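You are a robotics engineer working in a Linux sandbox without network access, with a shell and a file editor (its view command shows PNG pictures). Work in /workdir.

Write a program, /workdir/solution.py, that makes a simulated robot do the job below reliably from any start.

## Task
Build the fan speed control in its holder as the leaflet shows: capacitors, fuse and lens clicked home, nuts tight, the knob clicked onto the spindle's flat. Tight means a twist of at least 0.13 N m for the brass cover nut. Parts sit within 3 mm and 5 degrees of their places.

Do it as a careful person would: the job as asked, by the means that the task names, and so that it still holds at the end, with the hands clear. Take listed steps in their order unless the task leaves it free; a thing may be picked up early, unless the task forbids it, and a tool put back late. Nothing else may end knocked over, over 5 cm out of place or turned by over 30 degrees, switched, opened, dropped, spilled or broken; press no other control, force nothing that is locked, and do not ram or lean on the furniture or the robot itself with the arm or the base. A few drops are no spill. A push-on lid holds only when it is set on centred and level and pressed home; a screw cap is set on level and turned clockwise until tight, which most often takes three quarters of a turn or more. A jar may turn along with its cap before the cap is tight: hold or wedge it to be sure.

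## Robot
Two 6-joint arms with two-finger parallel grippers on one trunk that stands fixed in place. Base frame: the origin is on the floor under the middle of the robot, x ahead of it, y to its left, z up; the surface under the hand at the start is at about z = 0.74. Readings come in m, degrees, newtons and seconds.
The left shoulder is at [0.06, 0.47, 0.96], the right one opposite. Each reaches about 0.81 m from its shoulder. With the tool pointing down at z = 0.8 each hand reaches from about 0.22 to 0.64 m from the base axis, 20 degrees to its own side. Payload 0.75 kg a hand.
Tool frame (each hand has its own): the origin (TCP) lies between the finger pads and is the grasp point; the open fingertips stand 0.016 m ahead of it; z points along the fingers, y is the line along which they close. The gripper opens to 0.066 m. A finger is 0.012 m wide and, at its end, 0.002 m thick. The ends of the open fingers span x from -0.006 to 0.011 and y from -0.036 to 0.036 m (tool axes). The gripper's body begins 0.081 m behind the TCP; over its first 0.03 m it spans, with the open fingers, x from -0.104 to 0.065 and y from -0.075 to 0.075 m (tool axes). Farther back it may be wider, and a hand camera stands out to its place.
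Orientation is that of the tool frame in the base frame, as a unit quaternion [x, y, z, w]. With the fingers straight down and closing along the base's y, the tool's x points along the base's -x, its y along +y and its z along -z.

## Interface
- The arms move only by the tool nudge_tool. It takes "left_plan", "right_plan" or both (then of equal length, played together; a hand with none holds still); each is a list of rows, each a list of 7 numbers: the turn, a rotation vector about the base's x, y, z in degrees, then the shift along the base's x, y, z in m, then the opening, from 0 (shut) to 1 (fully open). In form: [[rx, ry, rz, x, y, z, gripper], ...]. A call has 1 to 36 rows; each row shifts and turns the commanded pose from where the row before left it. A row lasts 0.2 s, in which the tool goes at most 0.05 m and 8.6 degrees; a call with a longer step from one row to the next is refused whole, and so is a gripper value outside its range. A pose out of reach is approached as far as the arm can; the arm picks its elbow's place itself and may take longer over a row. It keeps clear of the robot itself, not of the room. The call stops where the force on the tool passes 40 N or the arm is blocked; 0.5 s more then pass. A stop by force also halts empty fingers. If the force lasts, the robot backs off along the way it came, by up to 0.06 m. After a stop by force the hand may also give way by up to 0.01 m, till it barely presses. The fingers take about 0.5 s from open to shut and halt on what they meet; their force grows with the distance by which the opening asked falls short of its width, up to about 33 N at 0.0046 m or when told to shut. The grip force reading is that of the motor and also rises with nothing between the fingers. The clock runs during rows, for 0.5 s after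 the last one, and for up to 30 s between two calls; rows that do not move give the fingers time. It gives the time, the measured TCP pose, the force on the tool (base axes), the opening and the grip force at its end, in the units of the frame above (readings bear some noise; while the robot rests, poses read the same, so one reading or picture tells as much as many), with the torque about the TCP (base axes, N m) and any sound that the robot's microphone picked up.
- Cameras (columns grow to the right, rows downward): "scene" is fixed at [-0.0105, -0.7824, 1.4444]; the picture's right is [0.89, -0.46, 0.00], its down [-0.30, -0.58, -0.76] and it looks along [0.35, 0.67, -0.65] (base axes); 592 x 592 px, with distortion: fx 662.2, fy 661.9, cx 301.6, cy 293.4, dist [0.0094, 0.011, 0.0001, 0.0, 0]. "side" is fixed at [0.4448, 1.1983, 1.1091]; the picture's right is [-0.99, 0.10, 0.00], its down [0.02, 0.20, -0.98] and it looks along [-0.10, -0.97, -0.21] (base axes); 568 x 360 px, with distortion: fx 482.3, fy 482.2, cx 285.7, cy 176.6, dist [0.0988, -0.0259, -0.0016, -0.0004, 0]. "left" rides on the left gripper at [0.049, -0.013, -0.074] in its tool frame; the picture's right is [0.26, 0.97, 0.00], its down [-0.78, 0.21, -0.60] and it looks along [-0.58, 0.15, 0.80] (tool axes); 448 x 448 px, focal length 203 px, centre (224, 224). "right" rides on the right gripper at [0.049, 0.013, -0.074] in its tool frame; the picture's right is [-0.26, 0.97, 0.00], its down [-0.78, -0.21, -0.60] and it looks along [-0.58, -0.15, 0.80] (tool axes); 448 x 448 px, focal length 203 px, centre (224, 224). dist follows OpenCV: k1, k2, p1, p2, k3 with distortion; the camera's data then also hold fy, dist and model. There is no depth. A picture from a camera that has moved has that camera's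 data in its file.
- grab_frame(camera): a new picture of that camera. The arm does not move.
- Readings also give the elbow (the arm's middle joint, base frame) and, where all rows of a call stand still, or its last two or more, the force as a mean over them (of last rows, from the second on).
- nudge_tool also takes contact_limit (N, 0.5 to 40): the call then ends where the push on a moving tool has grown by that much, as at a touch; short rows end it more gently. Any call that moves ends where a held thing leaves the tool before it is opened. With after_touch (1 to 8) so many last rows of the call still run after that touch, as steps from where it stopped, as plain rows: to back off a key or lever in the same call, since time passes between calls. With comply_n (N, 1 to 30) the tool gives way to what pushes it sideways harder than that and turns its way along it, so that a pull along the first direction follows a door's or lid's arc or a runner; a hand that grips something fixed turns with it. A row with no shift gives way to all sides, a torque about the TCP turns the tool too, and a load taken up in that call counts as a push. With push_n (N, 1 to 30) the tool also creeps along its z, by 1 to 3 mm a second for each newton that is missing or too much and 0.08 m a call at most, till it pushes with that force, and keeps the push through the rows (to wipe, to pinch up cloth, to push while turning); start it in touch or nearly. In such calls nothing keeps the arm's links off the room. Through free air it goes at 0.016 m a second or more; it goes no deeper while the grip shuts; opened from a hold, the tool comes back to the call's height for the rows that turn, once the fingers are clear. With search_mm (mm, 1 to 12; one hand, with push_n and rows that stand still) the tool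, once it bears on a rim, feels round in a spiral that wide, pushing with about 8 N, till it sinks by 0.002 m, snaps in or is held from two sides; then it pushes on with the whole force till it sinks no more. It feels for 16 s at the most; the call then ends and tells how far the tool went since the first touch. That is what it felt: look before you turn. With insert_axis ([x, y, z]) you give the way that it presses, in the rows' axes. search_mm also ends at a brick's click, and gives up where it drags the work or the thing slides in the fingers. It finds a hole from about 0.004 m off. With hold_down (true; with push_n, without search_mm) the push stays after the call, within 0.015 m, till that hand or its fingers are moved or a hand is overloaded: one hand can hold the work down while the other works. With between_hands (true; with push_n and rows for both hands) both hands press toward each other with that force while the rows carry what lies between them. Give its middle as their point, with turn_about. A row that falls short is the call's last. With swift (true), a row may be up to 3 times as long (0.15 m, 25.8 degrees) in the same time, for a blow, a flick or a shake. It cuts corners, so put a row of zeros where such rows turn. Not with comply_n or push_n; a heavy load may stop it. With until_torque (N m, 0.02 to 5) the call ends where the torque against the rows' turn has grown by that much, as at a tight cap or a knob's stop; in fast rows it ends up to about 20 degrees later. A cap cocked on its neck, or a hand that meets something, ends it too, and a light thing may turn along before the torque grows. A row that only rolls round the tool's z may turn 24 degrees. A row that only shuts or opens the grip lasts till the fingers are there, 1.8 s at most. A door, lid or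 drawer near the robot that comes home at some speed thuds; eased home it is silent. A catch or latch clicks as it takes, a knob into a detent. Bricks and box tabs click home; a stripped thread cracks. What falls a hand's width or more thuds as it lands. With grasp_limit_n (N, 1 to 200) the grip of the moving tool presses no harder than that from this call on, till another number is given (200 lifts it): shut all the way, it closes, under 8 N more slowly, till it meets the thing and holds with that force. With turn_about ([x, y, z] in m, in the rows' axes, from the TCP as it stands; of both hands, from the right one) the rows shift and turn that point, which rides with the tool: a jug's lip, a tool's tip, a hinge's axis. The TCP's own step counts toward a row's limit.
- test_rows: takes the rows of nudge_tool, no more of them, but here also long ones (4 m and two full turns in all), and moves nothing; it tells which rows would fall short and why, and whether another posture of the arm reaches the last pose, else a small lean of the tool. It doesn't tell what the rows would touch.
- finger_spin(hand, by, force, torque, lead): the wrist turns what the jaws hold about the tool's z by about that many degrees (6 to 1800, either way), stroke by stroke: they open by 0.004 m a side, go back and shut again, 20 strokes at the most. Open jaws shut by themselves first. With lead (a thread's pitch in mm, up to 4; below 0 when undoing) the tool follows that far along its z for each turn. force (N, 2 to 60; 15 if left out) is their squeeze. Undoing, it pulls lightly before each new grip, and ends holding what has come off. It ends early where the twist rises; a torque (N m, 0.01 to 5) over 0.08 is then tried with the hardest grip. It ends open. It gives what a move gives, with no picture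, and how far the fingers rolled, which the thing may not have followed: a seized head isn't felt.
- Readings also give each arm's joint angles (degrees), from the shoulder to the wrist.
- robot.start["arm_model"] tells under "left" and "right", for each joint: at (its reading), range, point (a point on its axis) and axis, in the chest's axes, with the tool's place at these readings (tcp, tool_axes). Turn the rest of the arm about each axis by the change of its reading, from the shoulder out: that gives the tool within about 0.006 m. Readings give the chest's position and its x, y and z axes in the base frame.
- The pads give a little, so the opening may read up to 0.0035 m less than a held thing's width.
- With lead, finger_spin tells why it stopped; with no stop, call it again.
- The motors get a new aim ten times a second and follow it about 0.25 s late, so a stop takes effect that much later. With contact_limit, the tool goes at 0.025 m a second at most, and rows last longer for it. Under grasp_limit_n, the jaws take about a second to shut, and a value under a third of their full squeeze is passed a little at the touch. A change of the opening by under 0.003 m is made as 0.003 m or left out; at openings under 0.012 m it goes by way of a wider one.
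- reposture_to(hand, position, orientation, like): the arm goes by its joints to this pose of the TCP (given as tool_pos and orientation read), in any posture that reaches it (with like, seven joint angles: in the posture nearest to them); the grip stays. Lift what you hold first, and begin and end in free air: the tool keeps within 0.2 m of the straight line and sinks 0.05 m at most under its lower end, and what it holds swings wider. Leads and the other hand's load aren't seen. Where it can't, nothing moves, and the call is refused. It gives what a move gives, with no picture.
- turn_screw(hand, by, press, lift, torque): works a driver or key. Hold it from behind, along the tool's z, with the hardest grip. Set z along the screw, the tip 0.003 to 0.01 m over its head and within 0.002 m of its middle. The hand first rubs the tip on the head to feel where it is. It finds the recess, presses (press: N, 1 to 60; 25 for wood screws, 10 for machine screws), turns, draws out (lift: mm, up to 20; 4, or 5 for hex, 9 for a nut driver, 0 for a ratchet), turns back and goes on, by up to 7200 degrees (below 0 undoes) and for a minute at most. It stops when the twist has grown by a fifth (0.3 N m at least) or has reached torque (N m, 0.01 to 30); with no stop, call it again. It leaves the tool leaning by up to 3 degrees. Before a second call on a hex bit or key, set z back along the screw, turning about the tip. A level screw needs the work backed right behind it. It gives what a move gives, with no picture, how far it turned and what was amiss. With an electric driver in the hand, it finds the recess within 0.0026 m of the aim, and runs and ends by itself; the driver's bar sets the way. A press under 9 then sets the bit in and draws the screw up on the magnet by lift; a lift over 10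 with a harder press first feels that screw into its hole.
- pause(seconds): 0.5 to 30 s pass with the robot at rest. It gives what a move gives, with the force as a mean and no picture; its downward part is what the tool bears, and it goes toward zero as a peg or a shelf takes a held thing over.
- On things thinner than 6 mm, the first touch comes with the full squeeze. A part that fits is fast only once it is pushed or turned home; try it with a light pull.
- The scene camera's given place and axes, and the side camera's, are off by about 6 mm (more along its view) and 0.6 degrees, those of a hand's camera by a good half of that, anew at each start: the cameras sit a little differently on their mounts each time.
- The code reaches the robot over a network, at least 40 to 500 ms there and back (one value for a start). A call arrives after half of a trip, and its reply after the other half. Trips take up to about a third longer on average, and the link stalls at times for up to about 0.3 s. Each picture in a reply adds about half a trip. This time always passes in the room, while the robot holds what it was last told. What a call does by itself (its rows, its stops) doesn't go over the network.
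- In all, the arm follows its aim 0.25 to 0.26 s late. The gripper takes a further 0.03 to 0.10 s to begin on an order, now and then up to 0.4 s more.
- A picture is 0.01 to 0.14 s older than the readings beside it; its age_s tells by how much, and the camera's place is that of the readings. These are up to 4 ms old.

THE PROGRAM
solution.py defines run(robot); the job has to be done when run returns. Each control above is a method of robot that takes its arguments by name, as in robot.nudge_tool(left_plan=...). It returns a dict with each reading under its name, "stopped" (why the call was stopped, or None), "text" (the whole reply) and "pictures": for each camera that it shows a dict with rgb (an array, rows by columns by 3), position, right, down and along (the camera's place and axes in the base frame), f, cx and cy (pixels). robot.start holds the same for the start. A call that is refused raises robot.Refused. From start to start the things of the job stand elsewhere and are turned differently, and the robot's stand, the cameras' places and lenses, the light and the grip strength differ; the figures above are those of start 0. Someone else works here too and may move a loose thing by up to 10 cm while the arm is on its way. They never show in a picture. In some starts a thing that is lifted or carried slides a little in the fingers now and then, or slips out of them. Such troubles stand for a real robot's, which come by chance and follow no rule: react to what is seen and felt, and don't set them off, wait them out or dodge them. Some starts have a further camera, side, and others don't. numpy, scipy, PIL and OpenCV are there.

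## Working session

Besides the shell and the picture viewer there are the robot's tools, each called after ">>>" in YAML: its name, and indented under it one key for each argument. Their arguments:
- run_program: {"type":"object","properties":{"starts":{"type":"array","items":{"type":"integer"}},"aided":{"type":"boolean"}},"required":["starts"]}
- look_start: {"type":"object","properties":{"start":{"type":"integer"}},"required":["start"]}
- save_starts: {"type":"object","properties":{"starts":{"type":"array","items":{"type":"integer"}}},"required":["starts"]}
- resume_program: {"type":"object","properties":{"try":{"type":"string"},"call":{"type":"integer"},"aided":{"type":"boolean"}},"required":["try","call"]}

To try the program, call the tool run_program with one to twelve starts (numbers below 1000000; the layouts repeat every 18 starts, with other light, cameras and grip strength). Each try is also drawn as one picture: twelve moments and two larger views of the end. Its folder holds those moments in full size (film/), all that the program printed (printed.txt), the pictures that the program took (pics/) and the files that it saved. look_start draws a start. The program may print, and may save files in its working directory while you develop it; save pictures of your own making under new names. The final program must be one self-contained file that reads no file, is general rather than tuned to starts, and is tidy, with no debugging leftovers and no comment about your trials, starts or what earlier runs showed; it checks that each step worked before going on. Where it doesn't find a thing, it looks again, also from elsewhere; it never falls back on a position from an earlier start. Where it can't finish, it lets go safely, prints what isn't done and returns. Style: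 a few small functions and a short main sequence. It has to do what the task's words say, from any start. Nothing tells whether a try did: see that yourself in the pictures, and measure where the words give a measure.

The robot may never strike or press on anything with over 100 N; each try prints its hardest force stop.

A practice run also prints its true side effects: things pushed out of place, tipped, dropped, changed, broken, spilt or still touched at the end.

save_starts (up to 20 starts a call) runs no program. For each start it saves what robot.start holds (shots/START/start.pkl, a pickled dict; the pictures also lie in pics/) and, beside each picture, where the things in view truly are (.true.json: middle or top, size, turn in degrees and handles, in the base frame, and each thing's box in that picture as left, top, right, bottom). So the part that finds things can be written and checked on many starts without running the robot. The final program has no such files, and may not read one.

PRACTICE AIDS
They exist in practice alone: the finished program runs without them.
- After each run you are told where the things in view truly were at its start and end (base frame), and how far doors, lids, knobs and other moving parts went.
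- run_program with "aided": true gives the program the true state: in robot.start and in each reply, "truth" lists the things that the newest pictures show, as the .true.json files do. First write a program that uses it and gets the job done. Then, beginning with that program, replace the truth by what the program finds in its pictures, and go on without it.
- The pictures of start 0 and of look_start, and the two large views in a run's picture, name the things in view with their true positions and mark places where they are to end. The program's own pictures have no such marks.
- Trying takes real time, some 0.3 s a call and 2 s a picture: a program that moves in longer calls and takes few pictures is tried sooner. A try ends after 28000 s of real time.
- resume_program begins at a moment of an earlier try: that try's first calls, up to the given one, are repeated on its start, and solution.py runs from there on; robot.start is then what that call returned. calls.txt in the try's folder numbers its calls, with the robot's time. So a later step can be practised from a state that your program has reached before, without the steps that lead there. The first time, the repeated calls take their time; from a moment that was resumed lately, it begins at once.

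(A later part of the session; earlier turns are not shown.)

```bash
cd /workdir && cat src/room.py src/setup.py src/plan.py
```

```text
# ---------------------------------------------------------------- what stands where, and ways round it

TABLE_Z, BASE_Z, TRAY_Z = .74, .7595, .752
FINGER_SKINS = [np.r_[Shape(finger.solids[:1]).skin(3.5), Shape(finger.solids[1:]).skin(8)] for finger in FINGERS]
BODY_SKIN = HAND_BODY.skin(13)
UNEXPLORED = Shape([block((0, 1000), (-1000, 1000), (0, 75), TABLE, 500)])
WALL = Shape([block((121, 300), (-900, 900), (0, 900), BACKDROP, 500)])


class Room:
    def __init__(self, robot):
        self.arms = [Arm(robot, 'right'), Arm(robot, 'left')]
        self.things, self.inland, self.fitted = {'stand': (STAND, np.eye(4))}, None, set()

    def pose_of(self, name):
        return self.things[name][1]

    @contextmanager
    def careful(self):
        """Keep well above the table while it isn't known what stands on it."""
        self.things['unexplored'] = (UNEXPLORED, shift(TABLE_Z * Z))
        try:
            yield
        finally:
            del self.things['unexplored']

    def prepare(self, views, *left_out):
        """Tell the views which things they should show, except those left out."""
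        for view in views:
            things = [thing for name, thing in self.things.items() if name not in left_out + ('unexplored',)]
            view.expect(things, BACKDROP if 'table' in self.things else TABLE)
        return views

    def clearance(self, arm, q, width, load=None, ignore=(), far=.025):
        """Least distance, up to far, from the hand, its forearm and its load to all else, for each set of joints."""
        frames = arm.frames(np.atleast_2d(q))
        skins = [skin + side * width / 2 * Y for skin, side in zip(FINGER_SKINS, (-1, 1))] + [BODY_SKIN]
        local = np.concatenate(skins + ([apply(load[1], load[0].skin_points)] if load else []))
        forearm = apply(frames[2], np.outer([.15, .2, .25, .3], Z))
        points = np.concatenate([apply(frames[6], local), forearm], 1).reshape(-1, 3)
        slack = np.tile(np.r_[np.interp(-local[:, 2], [.02, .08], [0, 3 * MM]), [.035] * 4], len(forearm))
        distance, floor = np.minimum(points[:, 2] - TABLE_Z - slack, far), points[:, 2] - slack - far
        for name, (shape, T) in self.things.items():
            if name not in ignore and name != 'table':
                corners = apply(T, shape.corners)
                near = np.flatnonzero(floor < corners[:, 2].max())
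                for k, (low, high) in enumerate(zip(corners.min(0)[:2], corners.max(0))):
                    near = near[np.abs(points[near, k] - (low + high) / 2) < (high - low) / 2 + slack[near] + far]
                gaps = shape.distance(apply(inverse(T), points[near]), slack[near] + far) - slack[near]
                distance[near] = np.minimum(distance[near], gaps)
        return distance.reshape(len(forearm), -1).min(1)

    def route(self, arm, goal, ignore=()):
        """Joint angles that lead to the goal clear of everything, or None."""
        check = lambda q: self.clearance(arm, q, arm.opening if arm.load is None else arm.width, arm.load, ignore)
        ends = np.array([arm.q, goal])
        if not ((JOINT_LOW - 3 < goal) & (goal < JOINT_HIGH + [3, .5, 3, 3, 3, 3])).all():
            return None
        end_room, end_points = check(ends), arm.frames(ends)[6][:, :3, 3]
        lifts = sorted(product((0, 7, 15, 28, 45), repeat=2), key=sum)
        for lift, tuck in [(lift, tuck) for tuck in (0, .5, 1) for lift in lifts]:
            vias = ends - np.outer(lift, np.eye(6)[1])
            vias[:, 1:3] += tuck * ([-15, 115] - vias[:, 1:3])
            corners = np.array([ends[0], *vias, ends[1]])
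            path = np.concatenate([np.linspace(a, b, int(n * 4) + 2)[1:] for a, b, n in
                                   zip(corners, corners[1:], row_lengths(arm.shoulder, corners))])
            away = np.linalg.norm(arm.frames(path)[6][:, None, :3, 3] - end_points, axis=2)
            needed = np.minimum((end_room - 2 * MM + .2 * away).min(1), 14 * MM)
            if (check(path[::4]) >= needed[::4]).all() and (check(path) >= needed).all():
                return path
        return None

    def travel(self, arm, goal, ignore=()):
        path = self.route(arm, goal, ignore)
        if path is None:
            raise Setback(f'no free way for the {arm.side} arm')
        arm.follow(path, 1. if arm.load is None else .7)
        if not arm.anchored:
            arm.anchor()

    def park(self, arm):
        self.travel(arm, arm.joints(hand_pose([.26, .42 * arm.sign, 1.02], -15 * arm.sign)))

    def take_turn(self, arm):
        """Clear the other arm out of the way."""
        other = self.arms[arm is self.arms[0]]
        if other.tool[1, 3] * other.sign < .38 or other.tool[2, 3] < .98:
            self.park(other)


def strain(q):
    """How near joint angles come to their limits; infinite beyond them."""
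    margin = np.minimum(q - JOINT_LOW, JOINT_HIGH - q)
    return np.where(margin.min(-1) > 0, np.exp(-margin.clip(0) / 10).sum(-1), np.inf)


# ---------------------------------------------------------------- getting to know the hands and the table

CHART_STEP = 3 * MM
CHART = np.stack(np.meshgrid(np.arange(.12, .9, CHART_STEP), np.arange(-.75, .75, CHART_STEP), indexing='ij'), -1)


def chart(views, paints, height):
    """Maps from above of how much the plane at this height looks like each paint, and of where it was seen."""
    points = np.dstack([CHART, np.full(CHART.shape[:2], height)])
    total = 0
    for view in views:
        pixels = view.project(points)
        layers = np.dstack([sample(view.likeness(paint), pixels) for paint in paints] + [np.ones(pixels.shape[:2])])
        weight = (.3 / np.linalg.norm(points - view.camera[:3, 3], axis=2)) ** 3 * view.inside(pixels)
        total = total + layers * (sample(view.unexplained(paints[0]), pixels) * weight)[..., None]
    return np.float32(total / np.maximum(total[..., -1:], .4))


def spot(views, shape, paints, height, yaws, where=1):
    """The level pose at which the shape's top view best matches the charts, and the share of it that does."""
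    maps = chart(views, paints, height) * np.atleast_3d(where)
    half = int(np.linalg.norm((shape.high - shape.low)[:2]) / 2 / CHART_STEP) + 6
    grid = np.dstack([*np.mgrid[-half:half + 1, -half:half + 1] * CHART_STEP, np.full((2 * half + 1,) * 2, -50.)])
    middle = shift(shape.middle * [1, 1, 0])
    top = cast([(shape, inverse(middle))], 50 * Z, unit(grid.reshape(-1, 3)))[1].reshape(grid.shape[:2])
    masks = np.float32([top == paint for paint in paints])
    stamps = np.dstack([mask - (cv2.dilate(mask, np.ones((9, 9))) - mask) * .7 for mask in masks])
    maps = np.pad(np.float32(maps[..., :-1] - .15 * maps[..., -1:]), ((half, half), (half, half), (0, 0)))
    best = (-np.inf,)
    for yaw in yaws:
        turned = cv2.warpAffine(stamps, cv2.getRotationMatrix2D((half, half), float(yaw), 1), top.shape)
        scores = cv2.matchTemplate(maps, turned, cv2.TM_CCORR)
        best = max(best, (scores.max(), yaw, np.unravel_index(scores.argmax(), scores.shape)))
    return shift(np.r_[CHART[best[2]], height]) @ turn(Z, best[1]) @ inverse(middle), best[0] / masks.sum()


def find_mount(arm, views):
    """Fit the camera's place on the hand to the fingers' edges in (view, opening) pairs."""
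    tool, eye = arm.tool, (arm.tool @ arm.mount)[:3, :3]
    blades = []
    for view, width in views:
        view.camera, view.hiders = tool @ arm.mount, []
        blades.append(Shape([Solid(finger.solids[0].corners / MM + side * width / 2 / MM * Y, FINGER)
                             for finger, side in zip(FINGERS, (-1, 1))]))
    fits = [refine([view for view, _ in views], blades, shift(depth * MM * eye[:, 2]) @ tool, spread(8, .25),
                   (16, 11, 7, 4, 3, 2, 1.5), tool) for depth in (-8, 0, 8)]
    best = max(fits, key=lambda fit: fit.share)
    arm.mount = inverse(best.pose) @ tool @ arm.mount
    return best.share


def sight_base(room, arm, base_spread, yaws):
    """Look at the base and, if it shows well, improve the arm's calibration with it."""
    view = arm.look()
    guess, match = spot([view], FIXTURE, (BROWN, BOARD, WOOD), BASE_Z, yaws)
    T, information, share, _ = refine([view], FIXTURE, guess, spread(15, 4), (12, 9, 6, 4, 3, 2, 1.5, 1.5))
    report('sight', arm.side, match, share, view=view, T=T)
    if match < .2 or share < .4:
        return False
    trust = np.linalg.inv(np.linalg.inv(information + spread(15, 4)) + np.linalg.inv(spread(.4, .15)))
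    arm.sightings.append((arm.q, inverse(view.camera) @ T, trust))
    base = arm.recalibrate(room.pose_of('base') if 'base' in room.things else guess, base_spread)
    room.things['base'] = (FIXTURE, base)
    return True


def lookouts(arm, target, distance, headings, tilts, flips, row=-.45):
    """Tool poses from which the camera has the target at this distance, in the free part of its picture."""
    heading, tilt, flip = np.array(list(product(headings, tilts, flips)), float).T
    return hand_pose(target, heading, tilt, flip) @ shift(-apply(arm.mount, distance * unit(np.array([0, row, 1]))))


def first_look(room, arm):
    """Find the base and the camera's place on the hand, from well above the table."""
    for x, y, tilt in ((.3, .02, 15), (.38, .02, 25), (.28, .15, 5), (.33, -.1, 20), (.4, .2, 20)):
        room.travel(arm, arm.joints(hand_pose([x, y * arm.sign, 1.], 0, tilt)))
        if not arm.sightings:
            views = []
            for width in (.03, FULL_WIDTH):
                arm.grip(width)
                views.append((arm.look(), arm.width))
            share = find_mount(arm, views)
            for view, _ in views: report('mount', arm.side, share, step_between(MOUNT0[arm.side], arm.mount) * 1e3, view=view, mount=MOUNT0[arm.side])
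        if sight_base(room, arm, .05 if arm is room.arms[0] else 0, range(-180, 180, 6)):
            return
    raise Setback('the base is not to be seen')


def calibrate(room, arm):
    """Look at the base from postures that differ as much as they can."""
    base = room.pose_of('base')
    yaw = np.degrees(np.arctan2(base[1, 0], base[0, 0]))
    poses = np.concatenate([lookouts(arm, base[:3, 3], distance, range(-90, 91, 15), (10, 25, 40, 55), (0, 180), -.55)
                            for distance in (.2, .25)])
    q = arm.joints(poses)
    q = q[(strain(q) < .6) & (poses[:, 2, 3] > .85)]
    q = q[room.clearance(arm, q, FULL_WIDTH) > 18 * MM]
    tour = [arm.q]
    for _ in range(8):
        gaps = np.linalg.norm((q[:, None] - tour) * [2, 1, 1, 1, 1.5, .4], axis=2).min(1)
        tour.append(q[gaps.argmax()])
    for goal in sorted(tour[1:], key=lambda q: abs(q[5] - arm.q[5])):
        room.travel(arm, goal)
        sight_base(room, arm, .05 if arm is room.arms[0] else 0, yaw + np.arange(-8, 9, 4))


def look_at(room, arm, target, distance, unlike=(), row=-.45):
    """A picture of the target from as straight above as the arm can, or from a new side; None if out of reach."""
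    poses = lookouts(arm, target, distance, range(-180, 180, 15), range(0, 56, 9), (0, 180), row)
    q = arm.joints(poses)
    sights = unit(target - (poses @ arm.mount)[:, :3, 3])
    cost = strain(q) + 2 * (1 + sights[:, 2]) + np.abs(q - arm.q).max(1) / 250
    for view in unlike:
        cost += 3 * np.exp(-(np.linalg.norm(sights - unit(target - view.camera[:3, 3]), axis=1) / .45) ** 2)
    for k in np.argsort(cost)[:60]:
        if np.isfinite(cost[k]) and room.clearance(arm, q[k], arm.opening, arm.load)[0] > 10 * MM:
            room.take_turn(arm)
            if room.route(arm, q[k]) is not None:
                room.travel(arm, q[k])
                return arm.look()
    return None


def survey(room, arm):
    """Pictures of the arm's half of the table."""
    views = []
    for k, across in enumerate((.02, .17, .32, .47)):
        for ahead in (-.11, .05)[::(-1) ** k]:
            view = look_at(room, arm, room.pose_of('base')[:3, 3] + [ahead, across * arm.sign, 0], .22)
            views += [view] if view else []
    return views


def get_to_know(room):
    """Calibrate both arms on the base, and find the furniture and the parts."""
    views = []
    with room.careful():
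        for arm in room.arms:
            arm.anchor()
        for arm in room.arms:
            room.take_turn(arm)
            first_look(room, arm)
            room.things['leaflet'] = (ANY_LEAFLET, room.pose_of('base') @ shift([.08, 0, TABLE_Z - BASE_Z]))
            calibrate(room, arm)
            report('calibration', arm.side, len(arm.sightings), arm.calibration * np.r_[[1] * 6, [1e3] * 6, [57] * 3], cal=arm.calibration, mount=arm.mount, base=room.pose_of('base'))
            views += survey(room, arm)
    del room.things['leaflet']
    map_furniture(room, views)
    for part in sorted(PARTS, key=lambda part: -np.prod(np.sort(np.ptp(part.shape.solids[0].corners, axis=0))[1:])):
        find_among(room, views, part)
    for view in views: report('survey', view=view)


# ---------------------------------------------------------------- choosing grasps, and stops on the table between them

HAND_HULL = np.r_[FINGERS[0].corners, FINGERS[1].corners, HAND_BODY.corners]
BACK_OFF, LIFT, COST_PER_CARRY = 45 * MM, 35 * MM, 1.5
Carry = namedtuple('Carry', 'arm grasp width opening pick target last')


def stops_for(room, part):
    """Poses on the table with room round them: near the part, and near the base on both sides."""
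    spots = np.dstack([CHART, np.full(CHART.shape[:2], TABLE_Z)])
    gaps = np.min([shape.distance(apply(inverse(T), spots + 6 * MM * Z)).clip(None, .03)
                   for name, (shape, T) in room.things.items() if name not in (part.name, 'table')], 0).astype(np.float32)
    wishes = [apply(room.pose_of(part.name), part.shape.middle)]
    wishes += [apply(room.pose_of('base'), np.array([-.115, y, 0])) for y in (0, -.05, .05, -.12, .12, -.22, .22)]
    distances = np.linalg.norm(CHART - np.array(wishes)[:, None, None, :2], axis=-1) + 9 * (room.inland < 35 * MM)
    stops, half = [], int(np.linalg.norm(part.shape.high - part.shape.middle) / CHART_STEP) + 1
    for rest in part.stops:
        for yaw in range(0, 1 if len(part.twins) > 2 and abs(rest[2, 2]) > .9 else 360, 15):
            T, footprint = part.resting(turn(Z, yaw) @ rest, 0 * Z), np.zeros((2 * half + 1,) * 2, np.uint8)
            corners = np.int32(apply(T, part.shape.corners)[:, 1::-1] / CHART_STEP + half + .5)
            free = cv2.erode(gaps, cv2.fillConvexPoly(footprint, cv2.convexHull(corners), 1))
            costs = (distances - free + 9 * (free < 7 * MM)).reshape(len(wishes), -1)
            stops += [shift(spots.reshape(-1, 3)[k]) @ T for k in set(costs.argmin(1)[costs.min(1) < 1])]
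    return stops


def reach_costs(arm, part, stands):
    """Rough cost of each twin and grasp for the part at each of the poses, seeing only the table and the joints."""
    grasps, widths = part.grasps[:2]
    twins = stands[:, None] @ part.twins
    ups = np.einsum('sti,gij->stgj', twins[..., 2, :], grasps).astype(np.float32)
    costs = np.full(ups.shape[:-1], np.inf, np.float32)
    index = np.nonzero((ups[..., 2] < -.45) & (np.abs(ups[..., 1]) < .6))
    up = ups[index]
    lowest = (up[:, :3] @ np.float32(HAND_HULL.T)).min(1) + up[:, 3] - np.abs(up[:, 1]) * widths[index[2]] / 2
    index = tuple(k[lowest > TABLE_Z + .5 * MM] for k in index)
    tools = twins[index[:2]] @ grasps[index[2]]
    slant = 1 + tools[:, 2, :3] @ arm.mount[:3, 2]
    costs[index] = strain(arm.joints(tools)) + slant * np.where(index[0] == len(stands) - 1, 1, .3) + 2 * np.abs(tools[:, 2, 1])
    return costs


def room_cost(room, arm, part, tool, width, rise, spares):
    """Cost of the lack of room for coming to this tool pose and rising from it, and the opening to come with."""
    q = arm.joints(np.array([tool @ shift(-share * BACK_OFF * Z) for share in (0, .2, .5, 1)]
                            + [shift(share * rise * Z) @ tool for share in (.3, .6, 1)]))
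    if not np.isfinite(strain(q)).all() or np.abs(q - q[0]).max() > 45:
        return np.inf, width
    options = [(np.inf, width)]
    for spare, cost in spares:
        opening = min(width + spare * MM, FULL_WIDTH)
        for count in (1, len(q)):
            gap = room.clearance(arm, q[:count], opening, ignore=[part.name], far=8 * MM).min()
            if gap < .3 * MM:
                return min(options)
        options.append((cost + 1.5 * np.exp(-gap / (1.5 * MM)), opening))
    return min(options)


def cheapest_chain(costs, grasp_costs):
    """The cheapest carries, as (arm, grasp, from, to), that lead from the first pose to the last; and their cost."""
    value, choices = np.r_[np.full(costs.shape[1] - 1, np.inf), 0].astype(np.float32), []
    for _ in range(4):
        onward = costs + value[:, None]
        total = costs + (onward.min(1) + grasp_costs + COST_PER_CARRY)[:, None]
        choices.append((onward, total))
        value = np.minimum(value, total.min((0, 2)))
        if np.isfinite(value[0]) and len(choices) > 1:
            break
    chain, here = [], 0
    while np.isfinite(value[0]) and here != len(value) - 1:
        onward, total = choices.pop()
        arm, grasp = np.unravel_index(total[:, here].argmin(), total[:, here].shape)
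        chain.append((arm, grasp, here, onward[arm, :, grasp].argmin()))
        here = chain[-1][3]
    return chain, value[0]


def plan_carries(room, part, stands, shunned):
    """The first carry of the cheapest chain over these poses that has room everywhere, and the chain's cost."""
    grasps, widths, grasp_costs, fitting = part.grasps
    costs = np.array([reach_costs(arm, part, stands) for arm in room.arms])
    costs[:, -1, :, ~fitting] = np.inf
    costs[:, -1] += np.float32(shunned(part, grasps))
    useful = np.flatnonzero((np.isfinite(costs).any(2).sum(1) > 1).any(0))
    costs, checked = costs[..., useful], {}
    least = costs.min(2)
    while len(useful):
        chain, total = cheapest_chain(least, np.float32(grasp_costs[useful]))
        if not chain:
            break
        ends = [(a, s, costs[a, s, :, g].argmin(), g) for a, g, *pair in chain for s in pair]
        if all(end in checked for end in ends):
            (a, g, _, target), (tool, opening) = chain[0], checked[ends[0]]
            return Carry(room.arms[a], grasps[useful[g]], widths[useful[g]], opening, tool,
                         stands[target] @ part.twins[ends[1][2]], target == len(stands) - 1), total
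        for a, s, t, g in [end for end in (ends[0], *ends[::-1]) if end not in checked][:1]:
            tool, last = stands[s] @ part.twins[t] @ grasps[useful[g]], s == len(stands) - 1
            cost, opening = room_cost(room, room.arms[a], part, tool, widths[useful[g]], part.entry + 12 * MM if last else LIFT,
                                      [(5, 0)] if last else [(7, .3), (13, 0)])
            checked[a, s, t, g] = tool, opening
            costs[a, s, t, g] += cost
            least[a, s, g] = costs[a, s, :, g].min()
    return None, np.inf


def next_carry(room, part, goal, shunned=lambda part, grasps: 0):
    """Take the part straight to its goal if that is easy, else by way of the table."""
    now = room.pose_of(part.name)
    direct = plan_carries(room, part, np.array([now, goal]), shunned)
    if direct[1] < 2 * COST_PER_CARRY + 1.5:
        return direct[0]
    carry, _ = plan_carries(room, part, np.array([now, *stops_for(room, part), goal]), shunned)
    if carry is None:
        raise Setback(f'no grasp takes the {part.name} to its place')
    return carry
```

```bash
cd /workdir && cat src/vision.py src/find.py
```

```text
# ---------------------------------------------------------------- pictures

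BARE, TABLE, WOOD, BROWN, BOARD, RED, YELLOW, BLUE, WHITE, BRASS, STEEL, BLACK, CREAM, FINGER, BACKDROP = range(-1, 14)
FAMILIES = (WHITE, STEEL, CREAM, BLACK, BARE), (YELLOW, BRASS), (RED,), (BLUE,), (WOOD,), (BLACK, BROWN)
# paint: colour (log red/green, log green/blue), its least and greatest share, its spread, and the
# darkest and lightest log brightness beside the table's
PAINTS = {TABLE: ((-.21, .09), .85, 1.25, .04, -1.1, .5), WOOD: ((.16, .25), .8, 1.2, .04, -.7, .6),
          BROWN: ((.17, .02), .65, 1.35, .045, -1., -.1), BOARD: ((-.55, .24), .7, 1.15, .07, -.9, .3),
          RED: ((.8, .03), .5, 1.7, .12, -.9, .7), YELLOW: ((.16, .83), .62, 1.6, .1, -.6, .8),
          BLUE: ((-.38, -.47), .45, 1.5, .11, -1., .6), WHITE: ((-.04, -.05), 0, 2.5, .045, -.05, 1.),
          BRASS: ((.2, .58), .76, 1.7, .08, -.9, .7), STEEL: ((.03, .05), -1, 2, .06, -.8, .5),
          BLACK: ((-.04, -.08), 0, 1.5, .06, -3., -.42), CREAM: ((.01, .09), .7, 1.5, .05, -.25, .8),
          FINGER: ((-.03, -.05), 0, 2, .06, -3., -.3), BACKDROP: ((0, -.03), -2, 2.5, .045, -.3, 1.)}
PAIRS = np.array([[1., -1, 0], [0, 1, -1]]).T
Fit = namedtuple('Fit', 'pose information share length')


class View:
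    """A hand camera's picture, with the camera's pose and the things that may hide others in it."""

    def __init__(self, picture, camera, fingers, table_colour):
        self.rgb = picture['rgb'].astype(np.float32)
        self.focal, self.centre = picture['f'], np.array([picture['cx'], picture['cy']]) - .5
        self.camera, self.fingers, self.maps = camera, fingers, {}
        self.expect([])
        logs = np.log(cv2.GaussianBlur(self.rgb, (0, 0), .7) + 12)
        colour = np.dstack([logs @ PAIRS, logs.max(2)]).astype(np.float32)
        self.table_colour = table_colour
        if table_colour is None:
            green = (colour[..., 0] < -.05) & (colour[..., 1] > .05) & (colour[..., 1] - colour[..., 0] > .22)
            self.table_colour = np.median(colour[green], 0) if green.any() else np.r_[PAINTS[TABLE][0], 5]
        for tolerance in (.09, .05):
            table = np.linalg.norm(colour[..., :2] - self.table_colour[:2], axis=2) < tolerance
            if table.mean() > .03:
                self.table_colour = np.r_[np.median(colour[table, :2], 0), np.percentile(colour[table, 2], 65)]
        self.colour = colour - (self.table_colour - [*PAINTS[TABLE][0], 0]).astype(np.float32)

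    def project(self, points):
        local = (points - self.camera[:3, 3]) @ self.camera[:3, :3]
        return local[..., :2] / np.maximum(local[..., 2:], 1e-3) * self.focal + self.centre

    def rays(self, pixels):
        return unit(np.c_[(pixels - self.centre) / self.focal, np.ones(len(pixels))]) @ self.camera[:3, :3].T

    def inside(self, pixels, border=3):
        return (np.abs(pixels - self.centre) < self.centre - border).all(-1)

    def expect(self, things, beyond=TABLE):
        """Note which known things the picture should show, besides the fingers, and what lies beyond them."""
        self.hiders = self.fingers + list(things)
        size = self.rgb.shape[0]
        grid = np.stack(np.meshgrid(*[np.arange(1.5, size, 4)] * 2), -1)
        depth, paint = cast(self.hiders, self.camera[:3, 3], self.rays(grid.reshape(-1, 2)))
        self.expected = np.where(np.isfinite(depth), paint, beyond).reshape(grid.shape[:2])

    def unexplained(self, paint):
        """0 where a finger, the backdrop or a known thing of about this paint should be, else 1."""
        alike = [FINGER, BACKDROP] + [other for family in FAMILIES if paint in family for other in family]
        known = cv2.dilate(np.float32(np.isin(self.expected, alike)), np.ones((3, 3)))
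        return 1 - cv2.resize(known, self.rgb.shape[:2], interpolation=cv2.INTER_NEAREST)

    def strangeness(self):
        """How unlike each pixel is to what should be there, from 0 to 1."""
        spread_out = lambda mask: cv2.resize(cv2.dilate(np.float32(mask), np.ones((3, 3))), self.rgb.shape[:2])
        return 1 - np.max([spread_out(self.expected == paint) * (np.sqrt(self.likeness(paint)) if paint in PAINTS else 1)
                           for paint in np.unique(self.expected)], 0)

    def likeness(self, paint):
        """How much each pixel looks like the paint, from 0 to 1."""
        if paint not in self.maps:
            hue, least, most, spread, darkest, lightest = PAINTS[paint]
            hue, light = np.float32(hue), self.colour[..., 2]
            share = np.clip(self.colour[..., :2] @ hue / (hue @ hue), least, most)
            off = ((self.colour[..., :2] - share[..., None] * hue) ** 2).sum(2) / spread ** 2
            self.maps[paint] = np.exp(-.5 * (off + ((light - light.clip(darkest, lightest)) / .15) ** 2))
        return self.maps[paint]


def sample(image, pixels):
    pixels = pixels.astype(np.float32)
    return cv2.remap(image, pixels[..., 0], pixels[..., 1], cv2.INTER_LINEAR, borderMode=cv2.BORDER_REPLICATE)


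def seen_edges(view, shape, T):
    """The shape's edge points in sight: place, pixel, tangent in pixels and the paints on both sides."""
    eye = view.camera[:3, 3]
    edges = shape.edges[shape.outline(apply(inverse(T), eye))]
    points = apply(T, edges[:, 0])
    pixels = view.project(points)
    keep = view.inside(pixels)
    points, pixels = points[keep], pixels[keep]
    tangents = view.project(points + edges[keep, 1] @ T[:3, :3].T) - pixels
    across = 1.2 * unit(tangents) @ [[0, 1], [-1, 0]]
    rays = view.rays(np.concatenate([pixels, pixels - across, pixels + across]))
    own_depth, own_paint = (a.reshape(3, -1) for a in cast([(shape, T)], eye, rays))
    depth, paint = (a.reshape(3, -1) for a in cast(view.hiders, eye, rays))
    distance = np.linalg.norm(points - eye, axis=1)
    keep = (own_depth[0] > distance - .3 * MM) & (depth.min(0) > distance - .5 * MM) & (paint != FINGER).all(0)
    paints = np.where(own_depth < depth, own_paint, paint)[1:]
    return points[keep], pixels[keep], tangents[keep], paints[:, keep]


def edge_candidates(view, pixels, tangents, paints, reach):
    """For each edge point the three likeliest offsets of the edge in the picture, with their scores."""
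    along = unit(tangents)[:, None]
    steps = np.arange(-np.ceil(reach) - 2, np.ceil(reach) + 2.1, .5)
    lines = pixels[:, None] + steps[:, None] * (along @ [[0, 1], [-1, 0]])
    profile = sum(sample(view.rgb, lines + k * along) for k in (-.8, 0, .8)) / 3
    change = np.linalg.norm(profile[:, 5:-1] - profile[:, 1:-5] + profile[:, 4:-2] - profile[:, 2:-4], axis=2)
    change /= np.sqrt(profile[:, 3:-3].mean(2) + 20)
    looks = np.zeros(paints.shape + steps.shape)
    for paint in np.unique(paints[paints >= 0]):
        rows = (paints == paint).any(0)
        like = sample(view.likeness(paint), lines[rows])
        for side in (0, 1):
            mine, theirs = paints[side, rows, None], paints[1 - side, rows, None]
            backing = (mine <= WOOD) & (theirs == paint) & (mine != paint)
            looks[side, rows] = np.maximum(looks[side, rows], (mine == paint) * like + backing * (1 - .8 * like) * np.where(mine < 0, 1, .7))
    before, peak, after = change[:, :-2], change[:, 1:-1], change[:, 2:]
    score = ((peak >= before) & (peak > after)) * peak ** 2 / (peak ** 2 + 9)
    score = score * (.25 + .75 * looks[0, :, :-8]) * (.25 + .75 * looks[1, :, 8:])
    offset = steps[4:-4] + .25 * (before - after) / np.minimum(before - 2 * peak + after, -1e-6)
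    best = np.argsort(-score, axis=1)[:, :3]
    return np.take_along_axis(offset, best, 1), np.take_along_axis(score, best, 1)


def edge_terms(view, shape, T, reach):
    """How each edge point moves across itself with the pose, where it may lie, and its weight."""
    points, pixels, tangents, paints = seen_edges(view, shape, T)
    if len(points) == 0:
        return np.zeros((0, 6)), np.zeros((0, 3)), np.zeros((0, 3)), np.zeros(0)
    across = unit(tangents) @ [[0, 1], [-1, 0]]
    slope = np.stack([((view.project(points + 1e-6 * e) - pixels) * across).sum(1) for e in np.eye(3)], 1) * 1e6
    slope = np.c_[slope, np.cross(points - T[:3, 3], slope)]
    weight = np.minimum(np.linalg.norm(tangents, axis=1) / 3, 1)
    return (slope, *edge_candidates(view, pixels, tangents, paints, reach), weight)


def spread(shifts, turns, frame=np.eye(4)):
    """Information matrix of a pose that is known to so many mm and degrees along the frame's axes."""
    sigma = np.r_[np.ones(3) * shifts * MM, np.radians(np.ones(3) * turns)]
    axes = np.kron(np.eye(2), frame[:3, :3])
    return axes @ np.diag(sigma ** -2.) @ axes.T


def refine(views, shape, T, prior, reaches=(5, 3, 2, 1.5), centre=None):
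    """Fit the pose to the edges in the views. Gives the pose, its information, the share of edges found and their length."""
    centre = T if centre is None else centre
    shapes = shape if isinstance(shape, list) else [shape] * len(views)
    for reach in reaches:
        terms = [edge_terms(view, seen, T, reach) for view, seen in zip(views, shapes)]
        slope, offset, score, weight = (np.concatenate(part) for part in zip(*terms))
        step, pull = np.zeros(6), prior @ step_between(T, centre)
        for sigma in np.geomspace(reach / 1.5, max(reach / 4, .45), 5):
            belief = score * np.exp(-.5 * ((offset - (slope @ step)[:, None]) / sigma) ** 2)
            belief /= belief.sum(1, keepdims=True) + .08
            found = weight * belief.sum(1)
            information = slope.T @ (slope * found[:, None])
            step = np.linalg.solve(information + prior, slope.T @ (weight * (belief * offset).sum(1)) + pull)
        T = nudged(T, step)
    return Fit(T, information, found.sum() / (weight.sum() + 2), weight.sum())


# ---------------------------------------------------------------- finding the parts

RANDOM = np.random.default_rng(0)


def map_furniture(room, views):
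    """Find the table's outline, the leaflet and the parts board."""
    base = room.pose_of('base')
    green = cv2.morphologyEx(np.uint8(chart(views, [TABLE], TABLE_Z)[..., 0] > .4), cv2.MORPH_OPEN, np.ones((4, 4)))
    outline = cv2.approxPolyDP(cv2.convexHull(cv2.findNonZero(green)), 1, True)[:, 0]
    top = cv2.fillConvexPoly(0 * green, cv2.convexHull(outline), 1)
    room.inland = cv2.distanceTransform(np.pad(top, 1), cv2.DIST_L2, 5)[1:-1, 1:-1] * CHART_STEP
    yaw = np.degrees(np.arctan2(base[1, 0], base[0, 0]))
    behind = np.abs((CHART - base[:2, 3]) @ base[:2, 0] - .13) < .09
    guess, _ = spot(room.prepare(views, 'leaflet', 'wall'), LEAFLET_FOOT, (BACKDROP, TABLE), TABLE_Z, yaw + np.arange(-8, 9), behind)
    leaflet = refine(views, LEAFLET, guess, spread((6, 8, .3), (.1, .1, 1)), (9, 6, 4, 2)).pose
    table = Shape([Solid([(*CHART[i, j] / MM, z) for j, i in outline for z in (-30, -4)], TABLE, 999)])
    room.things.update(leaflet=(LEAFLET, leaflet), wall=(WALL, leaflet), table=(table, shift(TABLE_Z * Z)))
    guess, match = spot(room.prepare(views), TRAY, (WOOD,), TRAY_Z, range(-90, 90, 3), top)
    fits = [refine(views, TRAY, guess @ turn(Z, half), spread((5, 5, 1), (.2, .2, 2)), (7, 4, 2, 1.5)) for half in (0, 180)]
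    if match > .25:
        room.things['tray'] = (TRAY, max(fits, key=lambda fit: fit.share).pose)


def colour_evidence(views, part):
    """For each view and paint of the part, a picture that is above 0 for that paint and below 0 against it."""
    evidence = []
    for view in views:
        strange, maps = view.strangeness(), {}
        for paint in set(part.shape.patches[2]) - {BARE}:
            like = np.maximum(view.likeness(paint), .5 * strange) - .35
            maps[paint] = np.where(view.unexplained(paint) > 0, like, np.minimum(like, .5 * strange) - .1).astype(np.float32)
        evidence.append(maps)
    return evidence


def colour_match(views, evidence, part, poses):
    """For each pose, how much of the part's surface shows its paints, beside a part of its mean size that all does."""
    points, normals, paints = part.shape.patches
    placed, gain = apply(poses, points), 0
    weights = np.where((paints == STEEL) & (part.paint != STEEL), .4, 1)
    for view, maps in zip(views, evidence):
        eye = unit(apply(inverse(poses), view.camera[:3, 3][None])[:, 0] - part.shape.middle)
        areas, pixels = np.maximum(eye @ normals.T, 0) * weights, view.project(placed)
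        areas *= view.inside(pixels)
        for paint, picture in maps.items():
            gain = gain + (areas[:, paints == paint] * sample(picture, pixels[:, paints == paint])).sum(1)
    return gain / (len(views) * .65 * (np.linalg.norm(normals, axis=1) @ weights) / 4)


def rough_poses(views, evidence, part, poses, count, level):
    """Move the poses about, level or freely, till they match the colours; gives the best few and their matches."""
    poses, middle = poses @ shift(part.shape.middle), shift(-part.shape.middle)
    size = np.linalg.norm(part.shape.high - part.shape.middle)
    scale = np.r_[[3 * MM + size / 10] * 2, np.array([3 * MM, .15, .15]) * (not level), .15]
    for shrink in np.geomspace(1, .15, 10):
        steps = RANDOM.normal(size=(len(poses), 8 + 200 // len(poses), 6)) * scale * shrink
        steps[:, 0] = 0
        turns = Rotation.from_rotvec(steps[..., 3:].reshape(-1, 3)).as_matrix().reshape(steps.shape[:2] + (3, 3))
        trials = pose(turns @ poses[:, None, :3, :3], poses[:, None, :3, 3] + steps[..., :3])
        lowest = (trials[..., 2, :3] @ (part.shape.corners - part.shape.middle).T).min(-1) + trials[..., 2, 3]
        trials[..., 2, 3] += np.maximum(TABLE_Z - MM - lowest, 0)
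        scores = colour_match(views, evidence, part, trials.reshape(-1, 4, 4) @ middle).reshape(trials.shape[:2])
        poses, scores = trials[np.arange(len(poses)), scores.argmax(1)], scores.max(1)
        keep = distinct(part, poses, scores)[:max(count, int(len(poses) * .7))]
        poses, scores = poses[keep], scores[keep]
    return poses[:count] @ middle, scores[:count]


def resting_poses(room, part, rest, place):
    """The part at rest, turned all ways, with its first solid above the place and on whatever is there."""
    below = [thing for name, thing in room.things.items() if name in ('tray', 'base', 'contact disc', 'cover') and name != part.name]
    eye = np.r_[place[:2], 1]
    depths = cast(below, eye, unit(np.array([(x, y, -.25) for x, y in product((-4 * MM, 0, 4 * MM), repeat=2)])))[0]
    T = part.resting(rest, np.r_[0, 0, max(1 - np.median(depths), TABLE_Z)])
    return shift(eye - Z) @ turn(Z, np.arange(0, 360, 20)) @ shift(-apply(T, part.shape.middles[0]) * [1, 1, 0]) @ T


def distinct(part, poses, scores):
    """Indices of the poses, best first, without those that are turned nearly like a better one."""
    keep = []
    for k in np.argsort(-scores):
        if not keep or turn_apart(part.look_alikes, poses[k], poses[keep]).min() > 18:
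            keep.append(k)
    return keep


def turn_apart(twins, T, others):
    """Degrees between a pose and others, at the twin that is nearest."""
    traces = np.einsum('tij,...ij->...t', (T @ twins)[:, :3, :3], others[..., :3, :3])
    return np.degrees(np.arccos(np.clip((traces.max(-1) - 1) / 2, -1, 1)))


def views_of(views, point, count):
    """The views that show the point best."""
    def merit(view):
        pixel = view.project(point)
        seen = view.inside(pixel, 15) and view.expected[int(pixel[1]) // 4, int(pixel[0]) // 4] not in (FINGER, BACKDROP)
        return seen / np.linalg.norm(point - view.camera[:3, 3])
    return [view for view in sorted(views, key=merit, reverse=True)[:count] if merit(view)]


def candidates(room, views, part):
    """Where the views show something like the part: (match, pose), best first."""
    room.prepare(views, part.name)
    size = np.sqrt(np.prod(np.sort(part.shape.high - part.shape.low)[1:])) / CHART_STEP / 3
    peaks = []
    for height in (TABLE_Z, TRAY_Z, BASE_Z):
        top = min(apply(part.resting(part.rests[0], height * Z), part.shape.solids[0].corners)[:, 2].max(), height + .04)
        like = chart(views, [part.paint], .7 * top + .3 * height)[..., 0] * (room.inland > 0)
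        score = cv2.GaussianBlur(like, (0, 0), size) - .7 * cv2.GaussianBlur(like, (0, 0), 2.5 * size)
        peaks += [(score[i, j], *CHART[i, j], height) for i, j in np.argwhere((score == cv2.dilate(score, np.ones((7, 7)))) & (score > .02))]
    found, places = [], []
    for score, *place in sorted(peaks, reverse=True):
        near = views_of(views, np.array(place), 4)
        if near and len(found) < 4 and score > .35 * max(peaks)[0] and all(np.linalg.norm(np.subtract(place, other)[:2]) > .018 for other in places):
            starts = np.concatenate([resting_poses(room, part, rest, place) for rest in part.rests[:2]])
            poses, scores = rough_poses(near, colour_evidence(near, part), part, starts, 1, True)
            found.append((scores[0], poses[0]))
            places.append(place)
    return sorted(found, key=lambda find: -find[0])


def line_evidence(views, part, T):
    """How well the part's thin lines (pins, pointer) stand out where this pose shows them; below 0 if they don't."""
    total = 0.
    for view, (start, end) in product(views, part.lines):
        points, eye = apply(T, np.linspace(start, end, 6)), view.camera[:3, 3]
        pixels, distance = view.project(points), np.linalg.norm(points - eye, axis=1)
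        scale = view.focal / distance.mean()
        across = unit(pixels[-1] - pixels[0]) @ [[0, 1], [-1, 0]] * scale * MM
        seen = view.inside(pixels) & (cast(view.hiders + [(part.shape, T)], eye, view.rays(pixels))[0] > distance - 2.5 * MM)
        profile = np.sqrt(sample(view.rgb, pixels[:, None] + np.arange(-3, 3.1, .5)[:, None] * across))
        if seen.sum() > 2:
            profile = profile[seen].mean(0)
            ridge = np.minimum(*[np.linalg.norm(profile[4:9] - flank, axis=1) for flank in (profile[:5], profile[8:])]).max()
            total += (min(ridge, 3) - .8) * np.linalg.norm(pixels[-1] - pixels[0]) / np.linalg.norm(end - start) / 1500
    return total


def unrest(room, part, T):
    """A penalty for a pose that floats, sinks into something, leans on nothing or is an unusual one to rest in."""
    points = apply(T, part.shape.skin_points)
    gaps = [points[:, 2].min() - TABLE_Z] + [shape.distance(apply(inverse(U), points)).min()
                                             for name, (shape, U) in room.things.items() if name not in (part.name, 'table')]
    first, second = np.sort(gaps)[:2] / MM
    lean = min(np.linalg.norm((part.twins[:, :3, :3] @ T[2, :3]) - rest[2, :3], axis=1).min() for rest in part.rests)
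    unusual = min(abs(T[2, 2] - part.rests[0][2, 2]), 1.5)
    return min(.03 * max(abs(first) - 1, 0), .2) + min(lean, .1) * (.3 + (second > 3)) + .05 * unusual


def fit_part(room, views, part, guess):
    """The pose near the guess that best matches edges and colours in the views, and how well it does."""
    evidence, place = colour_evidence(room.prepare(views, part.name), part), apply(guess, part.shape.middles[0])
    level, free, reaches = spread((4, 4, .5), (.5, .5, 12)), spread(4, 12), (7, 5, 3, 2, 1.5)
    fits, middle = [], shift(part.shape.middles[0])
    for rest in part.rests:
        poses = rough_poses(views, evidence, part, resting_poses(room, part, rest, place), 1 + (len(part.rests) < 5), True)[0]
        fits += [refine(views, part.shape, T, level, reaches) for T in poses]
    leans = pose(Rotation.from_rotvec(RANDOM.normal(size=(54, 3)) * [.5, .5, 0]).as_matrix(), place + 3 * MM * Z) @ shift(-place)
    starts = leans @ np.tile(resting_poses(room, part, part.rests[0], place), (3, 1, 1))
    fits += [refine(views, part.shape, T, free, reaches) for T in rough_poses(views, evidence, part, starts, 5, False)[0]]
    if part.pointed:
        pointed = [max(fit.pose @ turn(Z, np.arange(0, 360, 8)), key=lambda T: line_evidence(views, part, T)) for fit in fits]
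        fits = [refine(views, part.shape, T, free if k else level, reaches[1:]) for k, T in enumerate(pointed)]
    length = np.median([fit.length for fit in fits]) + 2
    match = lambda fit: colour_match(views, evidence, part, fit.pose[None])[0]
    merit = lambda fit: ((fit.share - .3) * fit.length / length + .3 * match(fit) - unrest(room, part, fit.pose)
                         + .03 * line_evidence(views, part, fit.pose))
    best = max(fits, key=merit)
    if len(part.twins) > 1:
        others = [best.pose @ middle @ turn(axis, 180) @ inverse(middle) for axis in (X, Y)]
    elif part.pointed:
        others = []
    else:
        others = best.pose @ middle @ turn(Z, np.arange(20, 360, 20)) @ inverse(middle)
        others = others[np.argsort(-colour_match(views, evidence, part, others))[:6]]
    prior = free if unrest(room, part, best.pose) > .02 else level
    best = max([best] + [refine(views, part.shape, T, prior, reaches[1:]) for T in others], key=merit)
    return best.pose, best.share, match(best)


def find_among(room, views, part):
    """Place the part where the views show it best; False if they don't show it."""
    found = candidates(room, views, part)
    fits = [fit_part(room, views_of(views, apply(T, part.shape.middle), 4) or views, part, T)
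            for match, T in found if match > max(found[0][0] - .2, 0)]
    fits = [fit for fit in fits if fit[1] > .33 and fit[2] > .1]
    if fits:
        room.things[part.name] = (part.shape, max(fits, key=lambda fit: fit[1] + .5 * fit[2])[0])
    report('find', part.name, [(round(float(f[1]), 2), round(float(f[2]), 2)) for f in fits])
    return bool(fits)


def nearest_arm(room, point):
    return min(room.arms, key=lambda arm: np.linalg.norm(point - arm.shoulder))


def inspect(room, part):
    """Look at the part from close by and from three sides; False if it isn't where it was."""
    guess, views = room.pose_of(part.name), []
    middle, size = apply(guess, part.shape.middle), np.linalg.norm(part.shape.high - part.shape.middle)
    for extra in (.02, 0, 0):
        arm = nearest_arm(room, middle)
        arm.opening = FULL_WIDTH
        view = look_at(room, arm, middle, .115 + size * .8 + extra, views, -.3)
        views += [view] if view else []
    if not views:
        return False
    T, share, match = fit_part(room, views, part, guess)
    report('inspect', part.name, len(views), share, match, views=views, part=part, T=T)
    if share < .33 or match < .2:
        return False
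    room.things[part.name] = (part.shape, T)
    return True


def locate(room, part):
    """Make sure where the part is: look where it was, then round about, then all over the table."""
    if part.name in room.things:
        if inspect(room, part):
            return
        middle = apply(room.things.pop(part.name)[1], part.shape.middle) * [1, 1, 0] + TRAY_Z * Z
        with room.careful():
            views = [look_at(room, nearest_arm(room, middle + step), middle + step, .22)
                     for step in .06 * np.array([-X, Y, X, -Y])]
        if find_among(room, [view for view in views if view], part) and inspect(room, part):
            return
    room.things.pop(part.name, None)
    with room.careful():
        views = survey(room, room.arms[0]) + survey(room, room.arms[1])
    if not (find_among(room, views, part) and inspect(room, part)):
        room.things.pop(part.name, None)
        raise Setback(f'the {part.name} is not to be seen')
```

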